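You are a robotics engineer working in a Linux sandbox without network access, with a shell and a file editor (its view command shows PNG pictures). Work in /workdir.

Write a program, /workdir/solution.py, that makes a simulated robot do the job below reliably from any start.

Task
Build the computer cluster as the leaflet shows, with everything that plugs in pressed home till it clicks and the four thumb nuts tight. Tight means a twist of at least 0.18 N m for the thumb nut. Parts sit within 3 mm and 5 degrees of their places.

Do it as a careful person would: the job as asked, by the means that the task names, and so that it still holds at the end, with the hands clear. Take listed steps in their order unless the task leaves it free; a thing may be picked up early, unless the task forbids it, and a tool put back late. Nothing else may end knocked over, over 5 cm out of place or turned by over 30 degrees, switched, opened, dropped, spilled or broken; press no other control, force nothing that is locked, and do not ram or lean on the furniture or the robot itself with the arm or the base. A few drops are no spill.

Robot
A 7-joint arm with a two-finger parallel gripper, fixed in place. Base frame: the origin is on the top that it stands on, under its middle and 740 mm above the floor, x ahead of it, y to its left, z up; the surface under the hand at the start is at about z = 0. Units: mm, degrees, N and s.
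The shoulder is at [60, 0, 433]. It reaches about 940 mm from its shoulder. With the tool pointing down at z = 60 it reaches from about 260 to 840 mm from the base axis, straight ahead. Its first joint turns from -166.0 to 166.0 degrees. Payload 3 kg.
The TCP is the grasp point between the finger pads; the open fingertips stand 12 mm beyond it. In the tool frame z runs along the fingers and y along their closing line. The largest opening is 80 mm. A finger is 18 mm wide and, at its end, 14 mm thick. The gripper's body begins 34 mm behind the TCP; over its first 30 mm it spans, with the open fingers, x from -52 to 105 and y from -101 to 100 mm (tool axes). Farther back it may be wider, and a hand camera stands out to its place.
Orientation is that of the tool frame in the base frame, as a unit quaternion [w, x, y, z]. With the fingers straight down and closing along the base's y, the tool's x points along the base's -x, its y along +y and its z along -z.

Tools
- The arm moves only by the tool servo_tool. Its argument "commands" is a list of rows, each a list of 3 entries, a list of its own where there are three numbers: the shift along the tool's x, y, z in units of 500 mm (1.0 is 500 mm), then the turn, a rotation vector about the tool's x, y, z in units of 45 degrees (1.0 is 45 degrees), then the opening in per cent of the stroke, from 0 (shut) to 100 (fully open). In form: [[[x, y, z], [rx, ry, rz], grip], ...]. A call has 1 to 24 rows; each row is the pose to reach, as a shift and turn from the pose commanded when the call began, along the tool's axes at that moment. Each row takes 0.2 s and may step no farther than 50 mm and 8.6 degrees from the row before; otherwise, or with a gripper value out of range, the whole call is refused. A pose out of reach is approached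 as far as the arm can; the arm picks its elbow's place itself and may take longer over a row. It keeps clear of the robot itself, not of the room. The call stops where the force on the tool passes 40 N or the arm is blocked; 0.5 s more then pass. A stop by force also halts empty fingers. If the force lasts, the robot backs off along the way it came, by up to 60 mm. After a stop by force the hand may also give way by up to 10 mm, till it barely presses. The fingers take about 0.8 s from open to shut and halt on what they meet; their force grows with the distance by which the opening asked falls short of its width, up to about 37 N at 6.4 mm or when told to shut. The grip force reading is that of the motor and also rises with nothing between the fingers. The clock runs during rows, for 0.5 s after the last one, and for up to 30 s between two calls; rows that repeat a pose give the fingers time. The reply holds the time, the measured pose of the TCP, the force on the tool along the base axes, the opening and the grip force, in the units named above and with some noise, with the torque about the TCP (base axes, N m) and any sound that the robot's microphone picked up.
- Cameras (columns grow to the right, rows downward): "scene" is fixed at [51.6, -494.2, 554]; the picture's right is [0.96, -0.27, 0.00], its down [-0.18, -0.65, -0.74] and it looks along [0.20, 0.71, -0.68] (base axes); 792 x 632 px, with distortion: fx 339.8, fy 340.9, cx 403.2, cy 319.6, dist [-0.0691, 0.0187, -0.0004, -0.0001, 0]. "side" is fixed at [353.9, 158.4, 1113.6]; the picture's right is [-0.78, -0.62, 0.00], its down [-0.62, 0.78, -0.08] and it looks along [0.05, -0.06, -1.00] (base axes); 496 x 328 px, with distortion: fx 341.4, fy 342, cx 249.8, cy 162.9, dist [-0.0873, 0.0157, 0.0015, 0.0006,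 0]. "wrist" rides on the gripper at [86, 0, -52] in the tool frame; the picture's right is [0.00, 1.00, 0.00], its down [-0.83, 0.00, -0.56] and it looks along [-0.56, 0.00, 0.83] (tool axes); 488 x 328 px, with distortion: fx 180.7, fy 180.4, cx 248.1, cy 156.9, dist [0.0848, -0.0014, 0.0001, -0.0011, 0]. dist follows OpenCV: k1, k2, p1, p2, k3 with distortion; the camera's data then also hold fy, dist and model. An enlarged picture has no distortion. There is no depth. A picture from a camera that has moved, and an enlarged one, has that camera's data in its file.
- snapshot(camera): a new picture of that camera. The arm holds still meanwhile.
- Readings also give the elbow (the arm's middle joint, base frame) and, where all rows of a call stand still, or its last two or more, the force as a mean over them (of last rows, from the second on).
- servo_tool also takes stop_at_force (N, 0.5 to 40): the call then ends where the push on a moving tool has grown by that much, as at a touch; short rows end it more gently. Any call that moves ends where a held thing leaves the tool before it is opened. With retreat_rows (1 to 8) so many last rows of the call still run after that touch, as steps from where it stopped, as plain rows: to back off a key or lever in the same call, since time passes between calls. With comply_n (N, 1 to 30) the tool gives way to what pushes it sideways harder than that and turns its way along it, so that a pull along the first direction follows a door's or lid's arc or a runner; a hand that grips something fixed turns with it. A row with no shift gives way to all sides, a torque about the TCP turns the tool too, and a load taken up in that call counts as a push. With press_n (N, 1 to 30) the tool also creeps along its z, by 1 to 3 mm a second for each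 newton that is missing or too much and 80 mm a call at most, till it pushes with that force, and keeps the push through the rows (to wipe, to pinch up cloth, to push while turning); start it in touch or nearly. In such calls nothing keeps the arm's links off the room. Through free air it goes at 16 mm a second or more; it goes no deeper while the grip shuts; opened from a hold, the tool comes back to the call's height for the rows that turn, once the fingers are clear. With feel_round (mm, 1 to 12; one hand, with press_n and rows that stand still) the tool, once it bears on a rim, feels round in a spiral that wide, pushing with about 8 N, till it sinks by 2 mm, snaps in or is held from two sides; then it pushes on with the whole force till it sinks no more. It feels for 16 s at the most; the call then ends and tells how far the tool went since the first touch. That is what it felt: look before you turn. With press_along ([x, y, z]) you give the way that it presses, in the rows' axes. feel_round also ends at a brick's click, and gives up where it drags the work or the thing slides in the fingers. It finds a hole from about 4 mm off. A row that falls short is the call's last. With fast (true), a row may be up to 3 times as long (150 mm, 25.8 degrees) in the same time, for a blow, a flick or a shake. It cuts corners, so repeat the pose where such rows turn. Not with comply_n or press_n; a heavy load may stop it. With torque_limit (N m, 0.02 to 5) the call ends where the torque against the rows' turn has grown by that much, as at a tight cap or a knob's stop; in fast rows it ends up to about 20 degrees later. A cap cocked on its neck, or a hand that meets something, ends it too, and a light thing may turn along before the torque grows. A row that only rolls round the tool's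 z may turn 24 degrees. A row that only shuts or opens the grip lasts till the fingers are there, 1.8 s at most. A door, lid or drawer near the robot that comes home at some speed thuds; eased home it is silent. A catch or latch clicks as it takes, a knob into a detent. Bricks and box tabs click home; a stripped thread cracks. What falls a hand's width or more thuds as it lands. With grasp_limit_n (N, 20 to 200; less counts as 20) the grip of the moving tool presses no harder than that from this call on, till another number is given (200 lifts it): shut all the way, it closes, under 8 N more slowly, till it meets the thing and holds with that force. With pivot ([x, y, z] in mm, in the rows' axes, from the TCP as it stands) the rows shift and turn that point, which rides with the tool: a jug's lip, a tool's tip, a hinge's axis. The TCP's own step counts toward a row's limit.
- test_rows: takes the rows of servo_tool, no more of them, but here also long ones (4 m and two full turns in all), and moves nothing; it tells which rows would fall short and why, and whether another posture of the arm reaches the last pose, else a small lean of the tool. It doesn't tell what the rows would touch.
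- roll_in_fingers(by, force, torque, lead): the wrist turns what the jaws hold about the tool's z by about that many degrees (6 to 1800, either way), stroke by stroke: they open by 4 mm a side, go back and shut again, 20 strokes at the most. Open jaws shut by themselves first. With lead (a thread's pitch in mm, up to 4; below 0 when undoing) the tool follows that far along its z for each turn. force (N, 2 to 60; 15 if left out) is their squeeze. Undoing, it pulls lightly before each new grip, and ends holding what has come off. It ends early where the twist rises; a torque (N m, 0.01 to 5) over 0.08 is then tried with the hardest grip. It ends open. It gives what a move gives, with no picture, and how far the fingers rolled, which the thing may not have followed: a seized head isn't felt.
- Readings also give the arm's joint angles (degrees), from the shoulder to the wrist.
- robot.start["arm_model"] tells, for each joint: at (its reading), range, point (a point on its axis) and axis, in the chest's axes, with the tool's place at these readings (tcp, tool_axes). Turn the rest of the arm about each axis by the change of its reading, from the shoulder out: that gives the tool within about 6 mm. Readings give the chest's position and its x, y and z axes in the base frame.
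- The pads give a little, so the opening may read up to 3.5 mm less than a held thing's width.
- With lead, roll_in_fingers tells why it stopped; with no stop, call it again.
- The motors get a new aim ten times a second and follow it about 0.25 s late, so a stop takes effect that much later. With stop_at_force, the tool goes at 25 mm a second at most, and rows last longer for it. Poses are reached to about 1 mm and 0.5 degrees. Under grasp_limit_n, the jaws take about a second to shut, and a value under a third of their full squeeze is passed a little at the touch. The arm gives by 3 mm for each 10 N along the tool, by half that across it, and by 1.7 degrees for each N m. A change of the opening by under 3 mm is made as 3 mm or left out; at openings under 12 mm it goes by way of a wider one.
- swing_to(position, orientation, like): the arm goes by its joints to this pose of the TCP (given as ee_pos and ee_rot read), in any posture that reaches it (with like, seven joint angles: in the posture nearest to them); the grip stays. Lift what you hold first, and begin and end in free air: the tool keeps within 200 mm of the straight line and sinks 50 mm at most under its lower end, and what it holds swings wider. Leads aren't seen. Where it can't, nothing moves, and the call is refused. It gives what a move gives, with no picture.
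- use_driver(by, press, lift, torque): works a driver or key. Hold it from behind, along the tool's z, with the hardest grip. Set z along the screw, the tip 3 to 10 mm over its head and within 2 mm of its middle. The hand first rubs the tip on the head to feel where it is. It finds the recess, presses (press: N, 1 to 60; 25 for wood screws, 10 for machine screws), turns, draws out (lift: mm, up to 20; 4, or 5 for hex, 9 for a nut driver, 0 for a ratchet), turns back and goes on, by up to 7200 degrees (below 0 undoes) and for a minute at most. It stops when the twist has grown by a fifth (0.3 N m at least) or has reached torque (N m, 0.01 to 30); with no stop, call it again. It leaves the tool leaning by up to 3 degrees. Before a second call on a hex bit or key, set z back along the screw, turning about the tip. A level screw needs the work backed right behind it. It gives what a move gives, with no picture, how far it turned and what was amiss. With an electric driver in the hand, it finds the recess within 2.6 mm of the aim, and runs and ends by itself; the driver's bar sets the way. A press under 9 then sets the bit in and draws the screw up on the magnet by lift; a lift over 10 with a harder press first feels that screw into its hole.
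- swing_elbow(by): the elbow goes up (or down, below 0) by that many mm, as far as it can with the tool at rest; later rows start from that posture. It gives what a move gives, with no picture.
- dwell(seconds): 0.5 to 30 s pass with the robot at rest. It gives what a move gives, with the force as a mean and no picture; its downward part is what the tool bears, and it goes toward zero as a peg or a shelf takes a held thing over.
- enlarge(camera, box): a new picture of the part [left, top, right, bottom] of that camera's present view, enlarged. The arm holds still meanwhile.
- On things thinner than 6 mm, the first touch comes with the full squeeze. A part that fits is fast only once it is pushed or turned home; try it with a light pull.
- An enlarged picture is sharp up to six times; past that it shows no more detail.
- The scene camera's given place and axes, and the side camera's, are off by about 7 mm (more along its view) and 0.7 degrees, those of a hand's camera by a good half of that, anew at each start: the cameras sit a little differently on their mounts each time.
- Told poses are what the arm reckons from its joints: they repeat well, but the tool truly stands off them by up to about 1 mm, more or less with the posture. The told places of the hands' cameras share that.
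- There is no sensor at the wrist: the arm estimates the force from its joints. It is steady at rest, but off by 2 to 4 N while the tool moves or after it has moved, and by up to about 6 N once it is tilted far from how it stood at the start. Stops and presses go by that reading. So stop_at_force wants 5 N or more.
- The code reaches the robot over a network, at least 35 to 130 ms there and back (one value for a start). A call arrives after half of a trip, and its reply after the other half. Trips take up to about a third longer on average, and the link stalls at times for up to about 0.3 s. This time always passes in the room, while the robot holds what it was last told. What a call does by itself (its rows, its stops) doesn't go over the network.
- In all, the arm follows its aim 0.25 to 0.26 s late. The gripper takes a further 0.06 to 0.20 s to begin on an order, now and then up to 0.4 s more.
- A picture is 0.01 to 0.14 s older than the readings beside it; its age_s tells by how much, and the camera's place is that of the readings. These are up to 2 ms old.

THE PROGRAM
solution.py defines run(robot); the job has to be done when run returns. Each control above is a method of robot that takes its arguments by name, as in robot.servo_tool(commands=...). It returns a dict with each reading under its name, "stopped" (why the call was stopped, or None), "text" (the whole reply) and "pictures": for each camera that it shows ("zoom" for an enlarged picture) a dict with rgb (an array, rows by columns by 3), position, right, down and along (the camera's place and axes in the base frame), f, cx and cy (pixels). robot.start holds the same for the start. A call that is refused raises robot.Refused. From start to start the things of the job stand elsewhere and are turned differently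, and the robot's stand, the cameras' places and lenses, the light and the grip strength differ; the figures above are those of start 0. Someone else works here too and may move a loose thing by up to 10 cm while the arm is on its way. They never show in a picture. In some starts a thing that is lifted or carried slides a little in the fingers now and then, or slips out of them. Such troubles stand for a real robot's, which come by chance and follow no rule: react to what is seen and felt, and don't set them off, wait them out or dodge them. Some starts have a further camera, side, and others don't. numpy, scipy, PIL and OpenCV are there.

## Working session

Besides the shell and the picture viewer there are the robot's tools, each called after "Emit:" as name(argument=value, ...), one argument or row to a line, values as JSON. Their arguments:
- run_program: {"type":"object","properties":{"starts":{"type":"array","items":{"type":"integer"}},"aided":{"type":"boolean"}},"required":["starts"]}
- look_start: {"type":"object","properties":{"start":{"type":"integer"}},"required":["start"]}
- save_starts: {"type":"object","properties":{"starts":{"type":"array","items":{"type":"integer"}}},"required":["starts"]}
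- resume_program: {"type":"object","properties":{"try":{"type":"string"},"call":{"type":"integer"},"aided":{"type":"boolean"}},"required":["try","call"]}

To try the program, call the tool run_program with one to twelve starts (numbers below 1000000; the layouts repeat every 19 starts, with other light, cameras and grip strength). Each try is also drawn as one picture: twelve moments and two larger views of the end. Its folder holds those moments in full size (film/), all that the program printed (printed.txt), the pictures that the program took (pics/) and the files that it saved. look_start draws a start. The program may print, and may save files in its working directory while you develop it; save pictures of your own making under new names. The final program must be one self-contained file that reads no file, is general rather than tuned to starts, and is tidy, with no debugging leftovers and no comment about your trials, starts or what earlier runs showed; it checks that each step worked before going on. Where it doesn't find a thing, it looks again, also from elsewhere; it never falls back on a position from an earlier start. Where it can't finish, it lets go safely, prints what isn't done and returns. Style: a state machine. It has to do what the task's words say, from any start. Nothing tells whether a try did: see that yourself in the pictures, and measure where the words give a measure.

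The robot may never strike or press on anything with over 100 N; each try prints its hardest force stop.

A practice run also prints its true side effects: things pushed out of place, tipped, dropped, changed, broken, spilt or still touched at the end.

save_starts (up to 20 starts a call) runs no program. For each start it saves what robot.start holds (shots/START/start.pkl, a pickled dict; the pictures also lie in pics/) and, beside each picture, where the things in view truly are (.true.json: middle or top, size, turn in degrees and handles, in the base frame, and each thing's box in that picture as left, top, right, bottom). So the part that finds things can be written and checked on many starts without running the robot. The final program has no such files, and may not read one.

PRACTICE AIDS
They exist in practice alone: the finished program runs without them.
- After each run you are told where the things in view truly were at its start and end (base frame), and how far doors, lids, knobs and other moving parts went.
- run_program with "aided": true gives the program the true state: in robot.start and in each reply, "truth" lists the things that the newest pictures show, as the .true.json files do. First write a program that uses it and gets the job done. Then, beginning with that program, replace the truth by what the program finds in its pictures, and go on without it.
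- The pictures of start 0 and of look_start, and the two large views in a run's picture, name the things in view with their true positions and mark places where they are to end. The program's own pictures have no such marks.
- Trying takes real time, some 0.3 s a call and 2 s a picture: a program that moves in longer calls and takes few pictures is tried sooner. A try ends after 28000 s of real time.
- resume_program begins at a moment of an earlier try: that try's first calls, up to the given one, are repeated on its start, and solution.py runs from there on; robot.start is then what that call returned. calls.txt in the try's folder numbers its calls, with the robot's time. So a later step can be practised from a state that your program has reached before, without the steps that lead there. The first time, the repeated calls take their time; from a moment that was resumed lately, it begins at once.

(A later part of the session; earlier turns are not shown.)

```bash
cd /workdir/dev; cat p6_plan.py; cat x_log.py
```

```text
# ----------------------------------------------------------------------------- grips and moves

HALF_TURNS = [UPRIGHT, turn(EZ, 180)]
SPINS = [turn(EZ, yaw) for yaw in range(0, 360, 30)]
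LEANS = [UPRIGHT] + [turn(spin[:3, 0], lean) for lean in (20, 40) for spin in SPINS[::2]]
ALIKE = {"fuse": HALF_TURNS, "deck": HALF_TURNS, "nut": SPINS, "spacer": SPINS}

# the blocks by which things can be held, each with the axis along which the jaws close
HOLDS = {
    "card": [(MODELS["red"].solids[0], 1), (MODELS["red"].solids[0], 2), (MODELS["red"].solids[1], 1),
             (Solid((-0.75, 12.2), (-22, 22), (20, 35.8)), 0)],
    **{kind: [(body, 0), (body, 1), (Solid((tab.lo[0], tab.hi[0]), (-8, 8), (tab.lo[2], body.hi[2])), 2)]
       for kind in ("drive", "power") for body, tab in [MODELS[kind].solids[:2]]},
    "fuse": [(MODELS["fuse"].solids[0], axis) for axis in (0, 1)],
    "spacer": [(Solid((-3, 3), (-7.5, 7.5), (0, 60)), 1)], "nut": [(Solid((-3, 3), (-12.7, 12.7), (5, 16)), 1)],
    "board": [(solid, 0) for solid in MODELS["board"].solids if solid.colour in ("blue", "yellow")],
    "deck": [(MODELS["deck"].solids[0], 0)],
}
HOLDERS = {**{colour: {"card tray": CARD_HOLDERS} for colour in CARD_COLOURS},
           "drive": {"card tray": DRIVE_HOLDERS, "power tray": [POWER_HOLDER]}, "power": {"power tray": [POWER_HOLDER]},
           "fuse": {"card tray": CARD_HOLDERS, "power tray": [FUSE_HOLDER]}}
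PLAY, CLOSEST, HOVER, DROP, DRAG = 3.5, 1.0, 50.0, 2.5, 110.0
IN_THE_WAY = 5.0
CAMERA = np.array([86.0, 0.0, -52.0])


def alike(kind):
    return np.array(ALIKE.get(kind, [UPRIGHT]))


def guises(thing):
    """The poses that a thing may as well be said to have. Round things get a level y axis."""
    at = thing.at
    if thing.kind in ("spacer", "nut"):
        at = at @ turn(EZ, heading(at[2, :2]))
    ends = [at, at @ shift(z=60) @ turn(EX, 180)] if thing.kind == "spacer" else [at]
    return np.vstack([end @ alike(thing.kind) for end in ends if end[2, 2] > -0.5 or len(ends) == 1])


class Grips:
    """Ways to hold a thing: the tool's poses in its frame, the widths held, costs, and a number for each direction."""

    def __init__(self, tools, widths, costs, families):
        self.tools, self.widths, self.costs, self.families = (np.array(v) for v in (tools, widths, costs, families))

    def only(self, rows):
        return Grips(self.tools[rows], self.widths[rows], self.costs[rows], self.families[rows])


def grips_of(kind, ends):
    """The grips on a kind of thing that come from above at each end of a move.

    Good ones cover much of a block's face and lie near the thing's middle; a plate has to hang in balance.
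    """
    pad, found = lattice(spread(-9, 9, 2.5), [0], spread(-5.5, FINGERTIP, 2.5)), []
    ups = [np.vstack([site.poses[:, 2, :3] for site in sites]) for sites in ends]
    for (block, axis), tilt in itertools.product(HOLDS["card" if kind in CARD_COLOURS else kind], range(0, 360, 5)):
        frame, half = pose(block.middle, np.roll(AXES, axis - 1, 0)), np.roll(block.half, 1 - axis)
        hand = frame @ turn(EY, tilt)
        if any((up @ hand[:3, 2]).min() > -np.cos(np.radians(sites[0].steepest)) for up, sites in zip(ups, ends)):
            continue
        tip, ticks = carry(turn(EY, tilt), [(-9, 0, FINGERTIP), (9, 0, FINGERTIP)]), []
        for k in (0, 2):  # from where the fingertips nearly reach the block's far side
            way, step = np.sign(tip[:, k].sum()), np.clip(half[k] / 4, 1.2, 3.5)
            deepest = half[k] - 1.6 - (way * tip[:, k]).max() if abs(tip[:, k].mean()) > 5 and half[k] > 3 else 0
            ticks.append((way or 1) * deepest + step * np.arange(-24, 25))
        places = lattice(ticks[0], [0], ticks[1])
        places = places[(np.abs(places) < half + 12).all(1)]
        points = places[:, None] + carry(turn(EY, tilt), pad)
        touch = (0.5 + (half - np.abs(points))[..., ::2] / 2.4).clip(0, 1).prod(-1)
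        area = touch.mean(1) * 18 * 17.5
        centres = np.einsum("np,npa->na", touch, points) / (touch.sum(1, keepdims=True) + 1e-6)
        lever = np.linalg.norm((carry(frame, centres) - MODELS[kind].middle) * [1, 5 if kind in FURNITURE else 1, 1], axis=1)
        astray = np.linalg.norm(centres - points.mean(1), axis=1)
        cost, good = 60 / (area + 1) + (lever / 30) ** 2 + (astray / 14) ** 2, area > 14
        for side in HALF_TURNS[:1 if kind in ALIKE and axis < 2 else 2]:
            tools = np.tile(np.float32(hand @ side), (good.sum(), 1, 1))
            tools[:, :3, 3] = carry(frame, places[good])
            found.append((tools, np.full(len(tools), 2 * half[1]), cost[good], np.full(len(tools), len(found))))
    return Grips(*map(np.concatenate, zip(*found))) if found else None


def way_up(tools):
    """The direction in which the fingers leave a thing: as nearly upward as runs along their pads."""
    return unit(EZ - tools[..., :3, 1] * tools[..., 2, 1:2])


def tightness(gap, blocked=np.inf):
    return np.where(gap < CLOSEST, blocked, np.exp(-np.maximum(gap - CLOSEST, 0) / 2.5))


class Site:
    """Somewhere for a thing to be: poses in a host's frame or on the table.

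    depth tells how deep it goes in there, roll how far the hand has to turn it either way, and play how far
    each finger stands off it when the jaws are open.
    """

    def __init__(self, use, host, poses, depth=0.0, cost=0.0, roll=0.0):
        self.use, self.host, self.local, self.depth, self.cost, self.roll = use, host, np.array(poses), depth, cost, roll
        self.steepest, self.easy_tilt = (4, 17) if roll else (32, 17) if use == "goal" else (68, 65)
        self.play = PLAY / 2 if host and not roll else PLAY

    @property
    def poses(self):
        return self.host.at @ self.local if self.host else self.local


class End:
    """One end of a move: what each grip costs in each pose of the thing there, as far as that has been checked."""

    def __init__(self, room, thing, sites, grips, near, fixed):
        self.room, self.thing, self.grips, self.near, self.fixed = room, thing, grips, near, fixed
        self.sites = [site for site in sites for _ in site.local]
        self.poses = np.vstack([site.poses for site in sites])
        self.plain = np.array([self.plain_cost(site, at) for site, at in zip(self.sites, self.poses)], np.float32)
        self.tight, self.effort = np.full_like(self.plain, -1), np.full_like(self.plain, 0.45)
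        self.cost = self.plain
        self.blockers, self.postures = {}, {}
        self.others = [other for other in room.but(thing) if other.distance(self.poses[:, :3, 3]).min() < 200]

    def plain_cost(self, site, at):
        """What the hand's tilt, its nearness to the table and, where it rolls, its being off the axis cost."""
        rows = np.float32(at[2]) @ self.grips.tools
        tilt, cost = np.degrees(np.arccos(np.clip(-rows[:, 2], -1, 1))), np.full(len(rows), np.inf)
        for width in np.unique(self.grips.widths):
            fit = (tilt < site.steepest) & (self.grips.widths == width)
            floor = (rows[fit, :3] @ hand_at(round(width + 2 * site.play, 1)).corners.T).min(1, initial=1e3) + rows[fit, 3]
            cost[fit] = site.cost + tightness(floor) + (tilt[fit] / site.easy_tilt) ** 2
        pressed = site.use == "goal" and self.thing.kind in PLUGS
        return cost + (site.roll / 5 + pressed / 70) * (self.grips.tools[:, :2, 3] ** 2).sum(1)

    def least_costs(self, guess):
        """Each grip's cost in its best pose; guess stands for the clearance of directions that weren't looked at."""
        self.cost = self.plain + np.where(self.tight < 0, np.float32(guess), self.tight) + self.effort
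        return self.cost.min(0)

    def paths(self, places, rows):
        """The tool's poses from above down to the grip, and through its rolls there."""
        tools = self.poses[places] @ self.grips.tools[rows]
        rise = np.array([self.sites[k].depth for k in places])[:, None] + HOVER
        paths = np.repeat(tools[:, None], 5, 1)
        paths[..., :3, 3] += (rise * [1, 0.55, 0.28, 0.1, 0])[..., None] * way_up(tools)[:, None]
        roll = self.sites[0].roll
        rolls = [tools[:, None] @ turn(EZ, roll * part) for part in (0.5, 1, 0.5, 0, -0.5, -1, -0.5, 0) if roll]
        return np.hstack([paths, *rolls])

    def gaps(self, place, row):
        """How near the hand and the thing come to each other thing on the way."""
        path, site, model = self.paths([place], [row])[0], self.sites[place], self.thing.model
        opening, others = round(self.grips.widths[row] + 2 * site.play, 1), self.others
        gaps = {other: gap.min() for other, gap in self.room.hand_gaps(path, opening, others, 12).items()}
        if site.use != "here":
            others = [other for other in others if other.loose or site.use == "table"]
            for other, gap in self.room.load_gaps(model, path @ inverse(self.grips.tools[row]), others, 12).items():
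                gaps[other] = min(gaps.get(other, FAR), gap.min())
        gaps = {other: gap - (other.doubt if other else 0) for other, gap in gaps.items()}
        own = hand_at(opening).distance(carry(inverse(path[2:5]) @ self.poses[place], model.shell)).min()
        in_hand = len(self.grips.tools) == 1
        return {**gaps, self.thing: FAR if own > site.play - 0.5 else max(own, CLOSEST) if in_hand else own}

    def check_clearance(self, rows):
        """Checks some grips; the others of their direction can have at most as much more room as they lie apart."""
        new = [key for key in zip(self.cost[:, rows].argmin(0), rows) if key not in self.blockers]
        for place, row in new:
            kin = np.flatnonzero(self.grips.families == self.grips.families[row])
            off = np.linalg.norm(self.grips.tools[kin, :3, 3] - self.grips.tools[row, :3, 3], axis=1)
            gaps = self.gaps(place, row)
            movable = [other for other in gaps if other not in (None, self.thing, *self.fixed) and other.loose]
            least = sum(tightness(gap + off, IN_THE_WAY if other in movable else np.inf) for other, gap in gaps.items())
            self.tight[place, kin] = np.maximum(self.tight[place, kin], least + 0.25)
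            self.tight[place, row] = least[kin == row][0]
            self.blockers[place, row] = [other for other in movable if gaps[other] < CLOSEST]
        return len(new)

    def check_reach(self, rows):
        """Checks the first of some grips, and those whose direction is new; each stands for all of its direction."""
        keys, families = list(zip(self.cost[:, rows].argmin(0), rows)), self.grips.families
        known = {(place, families[row]) for place, row in self.postures}
        new = [key for key in keys if key not in self.postures and (key == keys[0] or (key[0], families[key[1]]) not in known)]
        if new:
            paths = self.paths(*map(list, zip(*new)))
            for (place, row), path, q, cost in zip(new, paths, *self.room.follow(paths[:, ::2], self.near)):
                mouth = carry(self.poses[place], (self.sites[place].depth - 6) * EZ + lattice([-4, 4], [-8, 8], [8]))
                screens = [other for other in self.others if other.kind not in FURNITURE]
                eye = carry(path[2], CAMERA)
                blind = self.room.hidden(mouth, eye, screens).mean() + max(0, 1 - 2 * unit(eye - mouth.mean(0))[2])
                self.postures[place, row] = q
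                self.effort[place, families == families[row]] = 0.4 * cost + 1.5 * blind * bool(self.sites[place].host)
        return len(new)

    def stop(self, row):
        """The best way to use this grip, or None if that has yet to be checked."""
        place = self.cost[:, row].argmin()
        q, blockers = self.postures.get((place, row)), self.blockers.get((place, row))
        return None if q is None or blockers is None else Stop(self.sites[place], self.poses[place], q, blockers)


Stop = namedtuple("Stop", "site at q blockers")
Move = namedtuple("Move", "cost grip width stops")


def plan(room, thing, ends, near, limit, fixed, grips=None):
    """The cheapest grip that works at each end of a move; an end is a list of sites. None if none costs under limit.

    Loose things may be in its way, but not the fixed ones. Grips like those that have failed cost more.
    """
    grips = all(ends) and (grips or grips_of(thing.kind, ends))
    if not grips:
        return None
    for sites in ends:
        grips = grips.only(np.isfinite(End(room, thing, sites, grips, near, fixed).plain.min(0)))
    for failed in thing.failed:
        grips.costs += 0.7 * np.exp(-np.linalg.norm((grips.tools - failed)[:, :3] * [3, 3, 3, 0.1], axis=(1, 2)))
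    ends = [End(room, thing, sites, grips, near, fixed) for sites in ends]
    for tries in range(1000):
        hopeful = grips.costs + sum(end.least_costs(0.3) for end in ends)
        total = grips.costs + sum(end.least_costs(0.3 + tries / 60) for end in ends)
        rows = np.flatnonzero(hopeful < limit)
        rows = rows[np.argsort(total[rows])]
        if not len(rows):
            break
        best, stops = rows[0], [end.stop(rows[0]) for end in ends]
        if all(stops):
            return Move(total[best], np.float64(grips.tools[best]), grips.widths[best], stops)
        leaders = rows[np.sort(np.unique(grips.families[rows], return_index=True)[1])]
        if not any(end.check_clearance(leaders[:1]) for end in ends):
            any(end.check_reach(leaders[:12]) for end in ends)
    return None


def holders(room, thing):
    """The holders that a plug-in part can stand in. It is let go a little above their rims."""
    return [Site("holder", tray, [shift(*place, HOLDER_TOP + DROP) @ side for side in HALF_TURNS], -thing.model.lo[2] - DROP, 2.5)
            for kind, places in HOLDERS.get(thing.kind, {}).items() for tray in room.of(kind) for place in places]


def handiness(room, things, places):
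    """How good places on the table are for taking something from among these things, and the space there."""
    out = (places - room.chain.shoulder) * [1, 1, 0]
    marks = places + 10 * EZ - np.multiply.outer([0, 70], unit(out))
    space = np.min([thing.distance(marks + height * EZ).min(0) for thing in things for height in (0, 70)], axis=0)
    space = np.minimum(space, room.wall_gap(places) - 100)
    reach = np.linalg.norm(out, axis=1)
    return 10 + np.minimum(space, 120) / 20 - np.abs(reach - 510) / 120 - (reach - 740).clip(0) / 12, space


def handy_poses(room, thing, rest, place):
    """Poses of a thing at a place; a plug-in part that lies is turned so that the hand can come at it aslant."""
    poses = np.array([resting(thing.model, spin @ rest, place[None])[0] for spin in SPINS])
    if thing.kind not in PLUGS or abs(rest[2, 2]) > 0.5:
        return poses[::3]
    paths = np.array([[pointing(place + height * EZ, heading(at[:, 2]), -50) for height in (70, 15)] for at in poses])
    gaps = np.min([*room.hand_gaps(paths[:, 1], 50, room.but(thing)).values()], axis=0)
    cost = room.follow(paths, HOME)[1] + tightness(gaps - 10, IN_THE_WAY)
    return poses[np.argsort(cost)[:max(1, min(3, (cost < cost.min() + 1).sum()))]]


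def free_spots(room, thing, cost, grips):
    """Sites on the bare table where a thing is easy to take again; in the hand it may also be set down as it hangs."""
    places = room.places(25, 40 + thing.model.radius)
    (worth, space), way = handiness(room, room.but(thing), places), np.linalg.norm(places - thing.middle, axis=1)
    worth = (worth - way / 500) * (space > thing.model.radius + 10) * (way > 60 * thing.moves)
    rests = [(rest, 2.5 * (k > 0)) for k, rest in enumerate(rests_of(thing.kind)) if k == 0 or abs(rest[2, 2]) < 0.5]
    rests += [(DOWN @ pose(axes=grips.tools[0, :3, :3].T), 12)] if grips else []
    return [Site("table", None, handy_poses(room, thing, rest, places[k]), cost=cost + extra)
            for k in peaks(places[:, None], worth, 150, 2) for rest, extra in rests]


def next_move(room, thing, goals, near, fixed=(), grips=None):
    """The move that gets a thing on its way to one of the goals: there, into a holder or to a better spot.

    Without goals it only gets out of the way. With grips it is in the hand already.
    """
    start = [] if grips else [[Site("here", None, guises(thing))]]
    detour = {"fuse": 9, "drive": 7}.get(thing.kind, 6 if thing.kind in PLUGS else 3.5) + 3 * thing.moves
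    best = None
    for sites in (goals, holders(room, thing) if (goals or grips) and not thing.site else []) * (not thing.doubt):
        best = plan(room, thing, start + [sites], near, best.cost if best else 24, fixed, grips) or best
    if (not best or best.cost > detour + 1) and (thing.moves < 5 or grips or not goals):
        spots = free_spots(room, thing, detour if goals else 0, grips)
        best = plan(room, thing, start + [spots], near, best.cost if best else 34, fixed, grips) or best
    return best


def takeable(room, thing, near, by=0):
    """Whether a thing can be taken where it lies, or would lie after some shift."""
    here = Site("here", None, guises(Thing(thing.kind, moved(thing.at, by))))
    return bool(plan(room, thing, [[here]], near, 12, ()))


def cornered(room, thing, near):
    """Whether a part can't be taken from where it lies once the cluster stands on the base."""
    later = copy(room)
    later.things = [*room.things, Thing("cluster", room.of("base")[0].at)]
    return not takeable(later, thing, near)


def ways_out(room, thing, near):
    """Straight shifts over the table that bring a thing to where it can be taken, else the one to the handiest place."""
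    runs = []
    for yaw in range(0, 360, 5):
        places = np.outer(np.linspace(0, DRAG, 23), turn(EZ, yaw)[:3, 0])
        gaps = room.load_gaps(thing.model, np.array([moved(thing.at, by) for by in places]), room.but(thing)).values()
        gaps = [*gaps, room.edge_gap(thing.middle + places) - 80]
        runs.append(places[np.all([gap > min(gap[0] - 1, 2) for gap in gaps], axis=0).cumprod().sum() - 1])
    runs = np.array(runs)
    worth = sum(handiness(room, room.of("stand", "leaflet"), thing.middle * [1, 1, 0] + share * runs)[0] for share in (0.5, 1))
    runs = runs[peaks(runs[:, None], 100 + worth + np.linalg.norm(runs, axis=1) / 20, 25, 12)]
    return [run for run in runs if run.any() and takeable(room, thing, near, run)] or [run for run in runs[:1] if run.any()]


def drag_paths(thing, run, on_top, trials):
    """Paths of the shut hand down onto a thing's top, or down behind it, and on along a run.

    A trial holds the side to which the hand leans, its lean and its roll, its share of the run, and where it comes down.
    """
    (side, lean, roll, share), body = trials.T[:4], thing.model.solids[0]
    tools = np.tile(DOWN, (len(trials), 1, 1))
    tools[:, :3, :3] = Rotation.from_euler("ZYZ", np.c_[side, lean, roll - side], degrees=True).as_matrix() @ DOWN[:3, :3]
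    tips = carry(tools, np.vstack([finger.corners for finger in hand_at(0.0).fingers]))
    low = tips[..., 2:] < tips[..., 2:].min(1, keepdims=True) + 1
    if on_top:
        touch = carry(thing.at, body.middle + (body.half - 3.5) * trials[:, 4:]) * [1, 1, 0] + thing.corners[:, 2].max() * EZ
    else:
        back = ((thing.middle - thing.corners) @ unit(run)).max() + 10 + 14 * trials[:, 4]
        touch = thing.middle * [1, 1, 0] - np.outer(back, unit(run)) + 3.2 * EZ
    tools[:, :3, 3] = touch - (tips * low).sum(1) / low.sum(1)
    paths = np.repeat(tools[:, None], 6, 1)
    paths[..., :3, 3] += np.outer([HOVER / 2, 10, 0, 0, 0, 0], EZ) + np.multiply.outer(np.outer(share, [0, 0, 0, 1, 2, 3]) / 3, run)
    return paths


Drag = namedtuple("Drag", "path q on_top length")


def drag_along(room, thing, near, run, on_top):
    """The best way for the shut fingertips to get a thing along some of a run, or None. The best trials breed new ones."""
    def gaps_of(tools, things):
        gaps = [np.min([*room.hand_gaps(some, 0.0, things, 12).values()], axis=0) for some in tools.reshape(-1, 500, 4, 4)]
        return np.reshape(gaps, (len(tools), -1)).min(1)

    random = np.random.default_rng(thing.drags)
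    lo, hi = np.array([(-180, 540), (0, 62), (-180, 540), (0, 1), *[(-1, 1)] * 3]).T
    trials = random.uniform(lo, hi, (16000 if on_top else 6000, 7)) * [1, 1, 1, 0.2, 1, 1, 1]
    for stage in range(11):  # the first ones only seek room to touch the thing
        paths, lengths = drag_paths(thing, run, on_top, trials), trials[:, 3] * np.linalg.norm(run) * (stage > 3)
        air = gaps_of(paths if stage > 3 else paths[:, 2], room.but(thing))
        gaps = np.min([air, lowest(paths[:, 2], hand_at(0.0).corners), room.chain.slack(paths[:, 2]) / 5,
                       gaps_of(paths[:, 2], [] if on_top else [thing])], axis=0)
        scores = 100 + np.sqrt(lengths) / 3 + np.minimum(air, 12) / 8 - np.maximum(3 - gaps, 0) - trials[:, 1] / 30
        best = peaks(carry(paths[:, 2], [(0, 100, -60), (100, 0, -60)]), scores - (trials[:, 4:] ** 2).sum(1) / 8, 30 / (1 + stage), 50)
        changes = random.normal(size=(500, 7)) * [6, 3, 6, 0.3 * (stage > 2), 0.5, 0.5, 0.5] * random.random((500, 1))
        trials = (trials[np.resize(best, 500)] + changes).clip(lo, hi)
    drags = [Drag(paths[k], q, on_top, lengths[k]) for k, q, effort in zip(best, *room.follow(paths[best], near))
             if gaps[k] > 2 * CLOSEST and lengths[k] > 5 and effort < np.inf]
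    return drags[0] if drags else None


def plan_drag(room, thing, near):
    """A way to get a thing out with shut fingertips, or None. Pushing is best, as only a card's top gives them a good hold."""
    runs, drags = ways_out(room, thing, near), []
    for run, on_top in [(run, False) for run in runs] + [(run, True) for run in runs[:1]]:
        drag = drag_along(room, thing, near, run, on_top)
        if drag and not on_top and takeable(room, thing, near, (drag.length - 5) * unit(run)):
            return drag
        drags += [drag] if drag else []
    hold = 0.7 if thing.kind in CARD_COLOURS else 0.1
    return max(drags, key=lambda drag: drag.length * hold ** drag.on_top, default=None)

import pickle, time, os, io, glob, resource
np.set_printoptions(precision=2, suppress=True, linewidth=200)
LOG = open('log.txt', 'w'); T0 = time.time(); NOW = {'calls': 0, 'pics': 0, 'time': 0}
os.makedirs('k', exist_ok=True)
def log(*a):
    print(*a, file=LOG, flush=True)
def describe(m):
    out = f'{m.cost:.1f} w{m.width:.0f} tcp{np.round(m.grip[:3,3]).astype(int)} -> {m.stops[-1].site.use}'
    for st in m.stops:
        tool = st.at @ m.grip; out += f' {np.degrees(np.arccos(-tool[2,2].clip(-1,1)))*np.sign(tool[2,0]+1e-3):.0f}° {st.at[:3,3].round()}'
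    return out
class Pk(pickle.Pickler):
    def persistent_id(self, o):
        if isinstance(o, Model): return ('model', next(k for k, m in MODELS.items() if m is o))
        if isinstance(o, type) and globals().get(o.__name__) is o and o.__module__ == Thing.__module__: return ('class', o.__name__)
        if isinstance(o, Timed): return ('robot', 0)
class Up(pickle.Unpickler):
    def persistent_load(self, p):
        return MODELS[p[1]] if p[0] == 'model' else globals()[p[1]] if p[0] == 'class' else NOW['robot']
def keep(name, views, things):
    keys = ('rgb','f','centre','size','told','tool','opening','camera','eye','axes','white'); NOW['pics'] += 1
    pickle.dump(([{k: x for k, x in v.__dict__.items() if k in keys} for v in views], [(t.kind, t.at) for t in things],
                 [(t.kind, t.at) for t in NOW['builder'].room.things]), open(f"k/{NOW['pics']:04d}_{name.replace(' ', '_')}.pkl", 'wb'))
    print(f"[{NOW['pics']}]", end=' ', file=LOG)
def mark(builder, state):
    NOW['builder'] = builder
    log(f"== {state.__name__} call {NOW['calls']} t {NOW['time']:.0f} wall {time.time()-T0:.0f} cpu {time.process_time():.0f} {resource.getrusage(0).ru_maxrss//1000}MB")
    os.makedirs('ck', exist_ok=True)
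    stop = builder.troubles - NOW.setdefault('t0', builder.troubles) > TROUBLES or time.time() - T0 > MINUTES * 60
    Pk(open(f"ck/{NOW['calls']}_{NOW['time']:.2f}_{NOW['pics']:04d}.pkl", 'wb')).dump((builder, state.__name__, NOW['calls'], builder.reply['ee_pos']))
    if stop: log('EARLY STOP'); builder.report(); raise Halt
class Halt(BaseException): pass
MINUTES, TROUBLES = globals().get('LIMITS', (130, 45))
class Timed:
    def __init__(self, robot):
        self.robot, self.start, self.Refused = robot, robot.start, robot.Refused
    def __getattr__(self, name):
        def call(**k):
            try: r = getattr(self.robot, name)(**k)
            except self.Refused as e:
                log('   REFUSED', NOW['calls'], name, {n: np.round(x, 3).tolist() for n, x in k.items() if n != 'commands' and not isinstance(x, str)}, 'from', NOW['builder'].q, e); raise
            NOW['calls'] += 1
            NOW['time'] = r.get('time', NOW['time'])
            odd = {n: x for n, x in r.items() if x and n not in ('time','ee_pos','ee_rot','force','torque','grip_width','gripper_force','joint angles','elbow','chest position','chest axes','text','pictures','mean force','truth') and not n.startswith(('joints allow', 'stops so far', 'stopped in', 'hardest press'))}
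            press = [x for n, x in r.items() if n.startswith('hardest press')]
            if press != NOW.get('press', []): NOW['press'] = press; log('   PRESS', NOW['calls'], name, press)
            if odd: log('   !', NOW['calls'], name, {n: x for n, x in k.items() if n not in ('commands', 'position', 'orientation', 'like')}, {n: x[:60] if isinstance(x, str) else x for n, x in odd.items()}, r.get('force'))
            with open('replies.txt', 'a') as f: print(NOW['calls'], name, {n: x for n, x in k.items() if n != 'commands'}, np.array(k['commands'][-1][0]) * 500 if 'commands' in k else '', r['text'].replace('\n', ' | '), file=f)
            return r
        return call
plain_run = run
def run(robot):
    try: dev_run(robot)
    except Halt: pass
def dev_run(robot):
    NOW['robot'] = Timed(robot); NOW['time'] = robot.start.get('time', 9)
    if NOW['time'] < 1: return plain_run(NOW['robot'])
    f = sorted(glob.glob('/workdir/runs/%s/ck/%s_*.pkl' % RESUME))[-1]
    builder, state, NOW['calls'], place = Up(open(f, 'rb')).load()
    log('resumed', f); NOW['builder'] = builder
    for k, x in Builder.__dict__.get('FRESH', {}).items(): builder.__dict__.setdefault(k, x)
    if 'experiment' in globals(): return experiment(builder)
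    builder.run(getattr(builder, state))
```

```bash
cd /workdir/dev; cat p8_eyes.py; cat t_st.py; cat devlib.py | head -60
```

```text
# ----------------------------------------------------------------------------- going and looking

class Worker(Arm):
    """The arm in its room: it gets about and looks at things."""

    def __init__(self, robot):
        super().__init__(robot)
        self.room, self.white, self.absent = Room(self.chain), None, []
        self.load, self.imprint, self.width = None, None, 0.0

    def rise_to_air(self):
        way = self.room.way_to_air(self.tool, self.opening, self.load)
        if way.any():
            self.glide(moved(self.tool, way), 15)
            self.check_load()

    def travel(self, goal, q):
        """Goes to a pose of the tool in some posture: straight up into free air, across by the joints, and straight down."""
        self.rise_to_air()
        drop = self.room.way_to_air(goal, self.opening, self.load)
        high = moved(goal, drop)
        q = self.room.bent(q, [high])[0] if drop.any() else q
        stops = self.room.route(self.q, q, self.opening, self.load)
        log('   travel', drop.round(), stops and len(stops))
        for stop, tool in [(stop, self.chain.tool(stop)) for stop in (stops or [])[:-1]] + [(q, high)]:
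            there = stops is not None and self.swing(tool, stop)
            self.check_load()
            if not there:
                self.room.refused = np.vstack([self.room.refused, stop])
                raise Fault("the arm did not get through")
        if drop.any() and (self.glide(goal, 15, stop_at_force=12)["stopped"] or apart(self.tool, goal)[0] > 10):
            raise Fault("the hand met something")

    def check_load(self):
        if self.load and self.opening < self.width - 4:
            raise Fault(f"the {self.load[0].kind} is not in the fingers")

    def picture(self, pixel, zoom):
        view = super().picture(pixel, zoom)
        view.prepare(self.white, self.room.hidden)
        return view

    def survey(self, station, tiles, places, reach=640):
        """Pictures of some places from high above a station, out to some reach; tiles of them fill the camera's width."""
        views, size = [], np.array(self.lens["rgb"].shape[1::-1])
        out = (station - self.chain.shoulder) * [1, 1, 0]
        eye = self.chain.shoulder * [1, 1, 0] + unit(out) * np.clip(np.linalg.norm(out), 330, 520) + 530 * EZ
        tools = [pointing(0 * EZ, heading(out) + roll) for roll in (-95, 0, 95)]
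        tools = np.array([moved(tool, eye - (tool @ self.seat)[:3, 3]) for tool in tools])
        tools = tools[np.argsort(np.linalg.norm(tools[:, :3, 0] - self.tool[:3, 0], axis=1))]
        places = places[~self.room.hidden(places, eye) & (np.linalg.norm((places - eye)[:, :2], axis=1) < reach)]
        pixels = np.array([self.pixel(places, tool) for tool in tools])
        aside = np.abs(pixels / size - [0.5, 0.4]).max(-1)
        for tool, row in zip(tools, aside):
            row += hand_at(STROKE).hides(carry(inverse(tool), places), self.seat[:3, 3], 4)
        covered = aside.min(0) > 0.5
        for k, tool in enumerate(tools):
            (q,), (cost,) = self.room.follow([[tool]], self.q)
            if cost == np.inf or (~covered & (aside.argmin(0) == k)).sum() < 3:
                continue
            self.travel(tool, q)
            for tile in lattice(*(spread(0, end, end / tiles) for end in size)):
                seen = (np.abs(pixels[k] - tile) <= size / tiles / 2).all(1) & (aside[k] < 1)
                if (seen & ~covered & (aside.argmin(0) == k)).sum() > 2:
                    views.append(self.picture(tile, 0.94 * tiles))
                    covered |= seen
        return views

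    def look_round(self, points, height, count):
        """Pictures of some points from several sides, the TCP about height away from them."""
        middle, views = points.mean(0), []
        tools = np.array([moved(lean @ pointing(height * EZ, yaw), middle) for lean in LEANS for yaw in range(0, 360, 45)])
        tools = tools[self.room.air(tools, self.opening, self.load) > 15]
        eyes = (tools @ self.seat)[:, :3, 3]
        cost = np.array([6 * self.room.hidden(points, eye).mean() for eye in eyes]) + 3 * (1 + tools[:, 2, 2])
        for _ in range(count):
            q, effort = self.room.follow(tools[:, None], self.q)
            best = np.argmin(cost + effort)
            if cost[best] + effort[best] == np.inf:
                raise Fault("no place to look from")
            self.travel(tools[best], q[best])
            views.append(self.picture_of(points))
            cost += np.array([max(0, 36 - angle(eye - middle, eyes[best] - middle)) / 6 for eye in eyes])
        return views

    def calibrate(self, place):
        """Finds the board near a place and, from pictures of it, how the camera sits on its mount. Gives whether it did."""
        views = self.look_round(place + 135 * carry(np.array(SPINS), [EX])[:, 0], 250, 2)
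        board = best_of([recognise("board", [UPRIGHT], place, [view], []) for view in views])
        keep('board', views, [board])
        log('board', board.middle, board.score)
        if board.score < FAINT:
            return False
        model, views = board.model, self.look_round(board.corners, 250, 4) + self.look_round(board.corners, 150, 4)
        for reach in (10.0, 3.0, 1.5):
            marks, fits = model.corners * [0.6, 0.6, 1], []
            for view in views:
                at = polish(model, board.at, [view], (reach / 2,) * 3 + (0.01, 0.01, reach / 5), 0.4 * reach) if reach > 5 else board.at
                at, support = fit(model, at, [view], (30, 30, 30, 1, 1, 30), min(reach, 4))
                fits.append((view.project(carry(at, marks)), support / view.scale(board.middle)))

            def errors(x):
                at, rows = board.at @ untwist(x[6:]), []
                for view, (pixels, weight) in zip(views, fits):
                    view.aim(untwist(x[:6]))
                    rows += list(weight * (view.project(carry(at, marks)) - pixels).ravel())
                return np.r_[rows, x[:6] / [20, 20, 20, 2, 2, 2], 0.5 * carry(at, model.corners[::2])[:, 2]]

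            x = least_squares(errors, np.r_[twist(self.mount), np.zeros(6)], loss="soft_l1", f_scale=0.2).x
            miss = np.median(np.abs(errors(x)))
            self.mount, board.at = untwist(x[:6]), board.at @ untwist(x[6:])
        log('calib', x[:6], miss, np.array([w * v.scale(board.middle) for v, (_, w) in zip(views, fits)]))
        self.room.things += [board] * int(miss < 0.4)
        return miss < 0.4

    def find(self, wanted, views, rests=1, places=None):
        """Adds to the room the things of some kinds that these pictures show; one that was absent is the same again."""
        room, places = self.room, places or self.room.places
        for view in views:
            view.discount(room.things)
        plates = [] if set(wanted) & set(FURNITURE) else room.things
        found = hunt(wanted, rests, lambda step: grounded(places(step), plates), views, room.things)
        for new in found:
            thing = next((old for old in self.absent if old.kind == new.kind), new)
            self.absent = [old for old in self.absent if old is not thing]
            room.things.append(thing)
            sides = HALF_TURNS if thing.kind in ("base", "deck") else [UPRIGHT]
            room.shift(thing, min((new.at @ side for side in sides), key=lambda at: apart(at, thing.at)[1]))
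            thing.score, thing.doubt = new.score, DOUBT
        return found

    def look_closely(self, thing):
        """Measures a thing anew from near by. Gives whether it is still about where it was believed to be."""
        kind, model, others = thing.kind, thing.model, self.room.but(thing)
        if kind in FURNITURE:
            views = self.look_round(thing.corners, 200, 3)
            scatter = (4, 4, 2, 1.5, 1.5, 2) if thing.loose else (5, 5, 0.01, 0.01, 0.01, 2.5)
        else:
            views = self.look_round(thing.middle + lattice([-1, 1], [-1, 1], [0]) * (model.radius + 12), 125, 2)
            scatter = (3, 3, 3, 5, 5, 5)
        for view in views:
            view.discount(others)
        if thing.site:
            at, support = fit(model, thing.at, views, (3, 3, 1, 1, 1, 2) if thing.loose else (9, 9, 1, 0.3, 0.3, 5), 3, self.room.near(thing, 20))
            keep(f'close {kind}', views, [Thing(kind, at)])
            log('close in site', kind, round(support, 2), twist(inverse(thing.at) @ at))
            if support > (0.5 if thing.loose else 0.62):
                self.room.shift(thing, at)
                thing.doubt = 0.0
                return True
            thing.site = None if thing.loose else thing.site
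        found = judged(kind, polish(model, thing.at, views, scatter, 2, lambda poses: oddness(kind, poses)), views, others)
        for rests in [rests_of(kind)] + [leanings(kind)] * (kind not in FURNITURE):
            if found.score < SURE and thing.loose:
                found = best_of([found, recognise(kind, rests, thing.middle, views, others)])
        found = best_of([found, *(judged(kind, at, views, others) for at in reversals(found))])
        keep(f'close {kind}', views, [found])
        log('close', kind, found.middle, round(found.score, 2), 'moved', np.array(apart(thing.at, found.at)), 'up', found.at[2])
        if found.score < (FAIR - 0.02 * min(thing.denials, 2) - 0.6 * oddness(kind, found.at[None])[0] if thing.loose else 0.4):
            thing.sought.append(thing.middle)
            return False
        self.room.shift(thing, levelled(found))
        thing.doubt, thing.score = 0.0, max(found.score, SURE)
        return True

    def match(self, thing, view, spot, doubt, reach=2.5, aside=0.0):
        """The pose of a thing that best fits one picture round a spot, and how well; it may lie some mm aside."""
        if self.load:
            self.load[0].at = self.tool @ inverse(self.load[1])
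        covers = self.room.screens(thing, view.eye, spot)
        frame = pose(spot, thing.at[:3, :3] if thing.kind in FURNITURE else AXES)
        at, support = fit(thing.model, thing.at, [view], doubt, reach, covers, frame)
        for offset in lattice([-aside, 0, aside], [-aside, 0, aside], [0]):
            if offset.any() and support < 0.55:
                other, better = fit(thing.model, moved(thing.at, offset), [view], doubt, reach, covers, frame)
                at, support = (other, better) if better > support + 0.08 else (at, support)
        keep(f'glance {thing.kind}', [view], [Thing(thing.kind, at)] + ([self.load[0]] if self.load else []))
        log('glance', thing.kind, round(support, 2), carry(at @ inverse(thing.at), spot) - spot, twist(inverse(thing.at) @ at)[3:])
        return at, support

    def glance(self, thing, doubt):
        """The same, for a new picture of the whole thing from where the hand is."""
        return self.match(thing, self.picture_of(thing.corners), thing.middle, doubt)

    def load_picture(self):
        """A picture of the thing in the hand."""
        self.check_load()
        thing, grip = self.load
        thing.at = self.tool @ inverse(grip)
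        view = self.picture_of(thing.corners)
        view.prepare(self.white, None)
        return view

    def note_load(self, view, doubt=0.4):
        """Measures how the thing lies between the fingers, and notes how it looks there."""
        thing, before = self.load[0], self.load[0].at
        covers = self.room.screens(thing, view.eye, thing.middle)
        thing.at, support = fit(thing.model, thing.at, [view], doubt * np.array([1, 0.5, 1, 1, 3, 1]), 1.2, covers, self.tool)
        self.load, self.imprint = (thing, inverse(thing.at) @ self.tool), Imprint(thing.model, thing.at, view, covers)
        keep(f'note {thing.kind}', [view], [thing])
        log('note', thing.kind, round(support, 2), twist(inverse(self.tool) @ thing.at @ inverse(before) @ self.tool), self.opening)

    def track_load(self, view=None, doubt=1):
        """Follows the thing between the fingers. Gives whether it has slid; if it can't be followed it is in doubt."""
        view, thing = view or self.load_picture(), self.load[0]
        before, corners = thing.at, thing.corners
        at, likeness = self.imprint.find(thing.at, view, self.room.screens(thing, view.eye, thing.middle), doubt)
        if likeness > 0.4:
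            thing.at, self.load = at, (thing, inverse(at) @ self.tool)
        slid = np.linalg.norm(thing.corners - corners, axis=1).max() > 1.5 or (likeness <= 0.4 and not thing.doubt)
        thing.doubt = thing.doubt if likeness > 0.4 else DOUBT
        keep(f'load {thing.kind}', [view], [thing])
        log('load', thing.kind, round(likeness, 2), twist(inverse(self.tool) @ thing.at @ inverse(before) @ self.tool)[[0, 2, 4]], self.opening, 'SLID' * int(slid))
        return slid


import re,glob,sys,collections
rows=collections.defaultdict(list)
for run in sorted(glob.glob(f'/workdir/runs/{sys.argv[1]}_*')):
    kind=use=None; cur=None
    for l in open(run+'/log.txt'):
        m=re.match(r'(PICK|REPLAN) (\w+) \S+ w(\d+) tcp(\[.*?\]) -> (\w+)',l)
        if m: kind,w,use=m[2],m[3],m[5]
        if l.startswith('== insert'): cur=[run[-2:],l.split()[3],w]; continue
        if cur is not None:
            if l.startswith('=='):
                k='card' if kind in('red','yellow','blue','purple') else kind
                rows[k,use].append(cur+['FAIL' if 'recover' in l else '']); cur=None
            elif 'standoff' in l:
                z=re.findall(r'-?\d+\.?\d*',l)[2]; z=f'{float(z):.1f}'
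                if cur[-1]!=z: cur.append(z)
            elif l.startswith('felt'): cur.append('F')
for key in sorted(rows):
    if len(sys.argv)>2 and not any(a in key for a in sys.argv[2:]): continue
    print(key, len(rows[key]), 'fail', sum(r[-1]=='FAIL' for r in rows[key]))
    print('   ok first:', ' '.join(sorted((r[3]+('F' if 'F' in r else '') for r in rows[key] if r[-1]=='' and len(r)>4), key=lambda s: float(s.rstrip('F')))))
    print('   fail:', ' | '.join(f"{r[0]}@{r[1]} w{r[2]} "+','.join(r[3:-1]) for r in rows[key] if r[-1]))
import os; os.environ["OPENBLAS_NUM_THREADS"]="1"
import glob,pickle,os,sys
HERE=os.path.dirname(os.path.abspath(__file__))
def log(*a): print(*a)
def keep(*a): pass
for f in sorted(glob.glob(HERE+'/p[0-9]_*.py')): exec(compile(open(f).read(),f,'exec'))
from sheet import sheet
np.set_printoptions(precision=2,suppress=True,linewidth=160)
def draw(view,items,s=2,gain=1):
    im=cv2.resize(np.clip(view.rgb[...,::-1]*float(gain),0,255).astype('u1'),None,fx=s,fy=s,interpolation=cv2.INTER_CUBIC)
    for model,at in items:
        p,t,seen,_=model.edges_from(carry(inverse(at),view.eye)); h=model.step*.3
        a=(view.project(carry(at,(p-t*h)[seen]))+.5)*s-.5; b=(view.project(carry(at,(p+t*h)[seen]))+.5)*s-.5
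        for u,v in zip(a,b):
            if abs(u).max()<5000 and abs(v).max()<5000: cv2.line(im,tuple((u*16).astype(int)),tuple((v*16).astype(int)),(255,0,255),1,cv2.LINE_AA,4)
    return im
def load_views(path):
    out=[]
    for d in pickle.load(open(path,'rb')):
        v=View.__new__(View); v.__dict__.update({k:x for k,x in d.items() if k in('rgb','f','centre','size','told','tool','opening','camera','eye','axes')}); v.hand=hand_at(round(d.get('opening',80),1)); v.known=[]; v.prepare(d.get('white'),lambda p,e: np.zeros(len(p),bool)); out.append(v)
    return out
def ortho(v,at,xr,yr,s):
    x,y=np.meshgrid(np.arange(*xr,1/s),np.arange(yr[1],yr[0],-1/s)); P=carry(at,np.stack([x,y,0*x],-1)); px=v.project(P)
    return sample(v.rgb[...,::-1].copy(),px),v.inside(px)&((P-v.eye)@v.axes[:,2]>10)
def gridlines(im,xr,yr,s,step):
    for a in range(int(np.ceil(xr[0]/step))*step,int(xr[1]),step): X=int((a-xr[0])*s); cv2.line(im,(X,0),(X,im.shape[0]),(255,160,0),1); cv2.putText(im,str(a),(X+1,11),0,.4,(0,0,255),1)
    for a in range(int(np.ceil(yr[0]/step))*step,int(yr[1]),step): Y=int((yr[1]-a)*s); cv2.line(im,(0,Y),(im.shape[1],Y),(255,160,0),1); cv2.putText(im,str(a),(1,Y-1),0,.4,(0,0,255),1)
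    return im
import json,time
def run_dir(s): return sorted(d for d in glob.glob(f'/workdir/runs/0*_start{s}') if os.path.exists(d+'/fine.pkl'))[-1]
def chain_for(s): return Chain(pickle.load(open(f'/workdir/shots/{s%19}/start.pkl','rb')))
def truth(s):
    seen={}
    for f in sorted(glob.glob(f'/workdir/shots/{s%19}/pics/*.true.json')):
        for t in json.load(open(f))['things']: seen[(t['name'],tuple(t['centre']))]=t
    K={'carrier':'board','fan':'deck'}
    for t in seen.values(): n=t['name'].replace(' computer card','').replace('plug-in ','').split()[0]; t['kind']=K.get(n,n)
    return list(seen.values())

class Up(pickle.Unpickler):
    def persistent_load(self, p):
        return MODELS[p[1]] if p[0] == 'model' else globals()[p[1]] if p[0] == 'class' else None
def ck(run, call=None):
    fs=sorted(glob.glob(f'/workdir/runs/{run}/ck/{call if call is not None else "*"}_*.pkl'),key=lambda f:(int(os.path.basename(f).split('_')[0]),f))
    b,state,calls,_=Up(open(fs[-1],'rb')).load(); return b
def mark(*a): pass
def describe(m):
    out = f'{m.cost:.1f} w{m.width:.0f} tcp{np.round(m.grip[:3,3]).astype(int)} -> {m.stops[-1].site.use}'
    for st in m.stops:
        tool = st.at @ m.grip; out += f' {np.degrees(np.arccos(-tool[2,2].clip(-1,1)))*np.sign(tool[2,0]+1e-3):.0f}° {st.at[:3,3].round()}'
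    return out
def kept(run,n):
    ds,fitted,room=pickle.load(open(glob.glob(f'/workdir/runs/{run}/k/{n:04d}_*')[0],'rb')); out=[]
    for d in ds:
        v=View.__new__(View); v.__dict__.update(d); v.hand=hand_at(round(d.get('opening',80),1)); v.known=[]; v.prepare(d.get('white'),lambda p,e: np.zeros(len(p),bool)); out.append(v)
    return out,fitted,room
def why(room,t,sites,n=10,here=True):
    ends=[[Site("here",None,guises(t))],sites]
    g=grips_of(t.kind,ends)
    for sites in ends:
```

```bash
cd /workdir/dev; for f in p0_base p1_models p2_vision p3_search p4_body p5_room p6_plan p7_arm p8_eyes p9_job; do diff bak028/$f.py $f.py; done; ls /workdir/runs/028_start44/k | head -30
```

```text
258,259c258,259
<     "nut": Model([cylinder(0, 0, 25.4, (5, 16), "brass"), cylinder(0, 0, 14, (0, 5), edges=False),
<                   cylinder(0, 0, 6.4, 16)], 4),
---
>     "nut": Model([cylinder(0, 0, 25.4, (5, 16), "brass"), cylinder(0, 0, 14.5, (0, 5), "brass"),
>                   cylinder(0, 0, 6.4, 16), cylinder(0, 0, 8.4, -0.01)], 4),
119c119
<             hidden = self.hidden(self.ground(lattice(rows, columns)[:, ::-1], 10), self.eye).reshape(len(rows), -1)
---
>             hidden = self.hidden(self.ground(lattice(rows, columns)[:, ::-1], 45), self.eye).reshape(len(rows), -1)
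135c135
<                   if solid.colour == name or name in LOOKS_LIKE.get(solid.colour, ()) and solid.half[2] > 1.5]
---
>                   if solid.colour == name != "green" or name in LOOKS_LIKE.get(solid.colour, ()) and solid.half[2] > 1.5]
6c6
<          "spacer": [UPRIGHT, turn(EX, 90)], "nut": [UPRIGHT, turn(EX, 180), turn(EX, 90)], "leaflet": [turn(EX, 60)]}
---
>          "spacer": [UPRIGHT, turn(EX, 90)], "nut": [UPRIGHT, turn(EX, 180), turn(EY, 90)], "leaflet": [turn(EX, 60)]}
122c122
<     return 0.02 * np.maximum(-foot - 1, 0) + 0.001 * (np.abs(foot) + leans.min(1) + leans[:, 0].clip(0, 70))
---
>     return 0.02 * np.maximum(-foot - 1, 0) + 0.001 * (np.abs(foot) + leans.min(1) + leans[:, 0].clip(0, 15 if kind == "nut" else 70))
170c170
<     """The poses in which a plug-in part looks much the same: end for end, and the power module also back to front."""
---
>     """The poses in which a part looks much the same: end for end, and the power module also back to front."""
172c172
<     axes = AXES if thing.kind == "power" else [EX] * (thing.kind in PLUGS)
---
>     axes = AXES if thing.kind == "power" else [EX] * (thing.kind in (*PLUGS, "nut"))
177,181c177,181
<     """The thing, or one of its kind in another rest where that explains the pictures better."""
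<     rests = rests_of(thing.kind)
<     if thing.score > SURE or len(rests) == 1:
<         return thing
<     return best_of([thing, recognise(thing.kind, rests, thing.middle, views, others)])
---
>     """The thing, or one of its kind that rests or leans in another way where that explains the pictures better."""
>     for rests in (rests_of(thing.kind), leanings(thing.kind)):
>         if thing.score < SURE and thing.kind not in FURNITURE:
>             thing = best_of([thing, recognise(thing.kind, rests, thing.middle, views, others)])
>     return thing
103a104,110
>     def slack(self, tools):
>         """About how many mm of reach the arm has to spare in some poses of the tool."""
>         stretched = self.links(self.eased(np.zeros((1, 7))))[0, 4]
>         wrist, shoulder = carry(inverse(self.tip), self.points[4]), carry(inverse(tools), [self.shoulder])[:, 0]
>         across = np.linalg.norm(shoulder[:, :2], axis=1) - np.linalg.norm(wrist[:2])
>         return np.linalg.norm(carry(stretched, self.points[4]) - self.shoulder) - np.hypot(across, shoulder[:, 2] - wrist[2])
> 
61a62,65
>     def edge_gap(self, points):
>         x, y, _ = self.on_table(points).T
>         return np.minimum(TABLE[0] / 2 - np.abs(x), TABLE[1] / 2 - np.abs(y - WALL + TABLE[1] / 2))
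> 
65d68
<         x, y, _ = self.on_table(places).T
67,68c70
<         inside = np.minimum(TABLE[0] / 2 - np.abs(x), TABLE[1] / 2 - np.abs(y - WALL + TABLE[1] / 2))
<         return places[(inside > margin) & (reach < 900) & (reach > 90)]
---
>         return places[(self.edge_gap(places) > margin) & (reach < 900) & (reach > 90)]
280c280
<     if (not best or best.cost > detour + 1) and (thing.moves < 3 or grips or not goals):
---
>     if (not best or best.cost > detour + 1) and (thing.moves < 5 or grips or not goals):
304a305
>         gaps = [*gaps, room.edge_gap(thing.middle + places) - 80]
348c349,350
<         gaps = np.min([air, lowest(paths[:, 2], hand_at(0.0).corners), gaps_of(paths[:, 2], [] if on_top else [thing])], axis=0)
---
>         gaps = np.min([air, lowest(paths[:, 2], hand_at(0.0).corners), room.chain.slack(paths[:, 2]) / 5,
>                        gaps_of(paths[:, 2], [] if on_top else [thing])], axis=0)
159c159
<         if found.score < (FAIR - 0.05 * min(thing.denials, 2) if thing.loose else 0.4):
---
>         if found.score < (FAIR - 0.02 * min(thing.denials, 2) - 0.6 * oddness(kind, found.at[None])[0] if thing.loose else 0.4):
0001_board.pkl
0002_close_board.pkl
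0003_close_drive.pkl
0004_glance_drive.pkl
0005_note_drive.pkl
0006_near_drive.pkl
0007_close_board.pkl
0008_close_drive.pkl
0009_glance_drive.pkl
0010_note_drive.pkl
0011_load_drive.pkl
0012_note_drive.pkl
0013_load_drive.pkl
0014_close_board.pkl
0015_close_drive.pkl
0016_glance_drive.pkl
0017_note_drive.pkl
0018_load_drive.pkl
0019_note_drive.pkl
0020_load_drive.pkl
0021_close_board.pkl
0022_close_base.pkl
0023_glance_board.pkl
0024_note_board.pkl
0025_load_board.pkl
0026_note_board.pkl
0027_near_board.pkl
0028_close_board.pkl
0029_glance_board.pkl
0030_note_board.pkl
```

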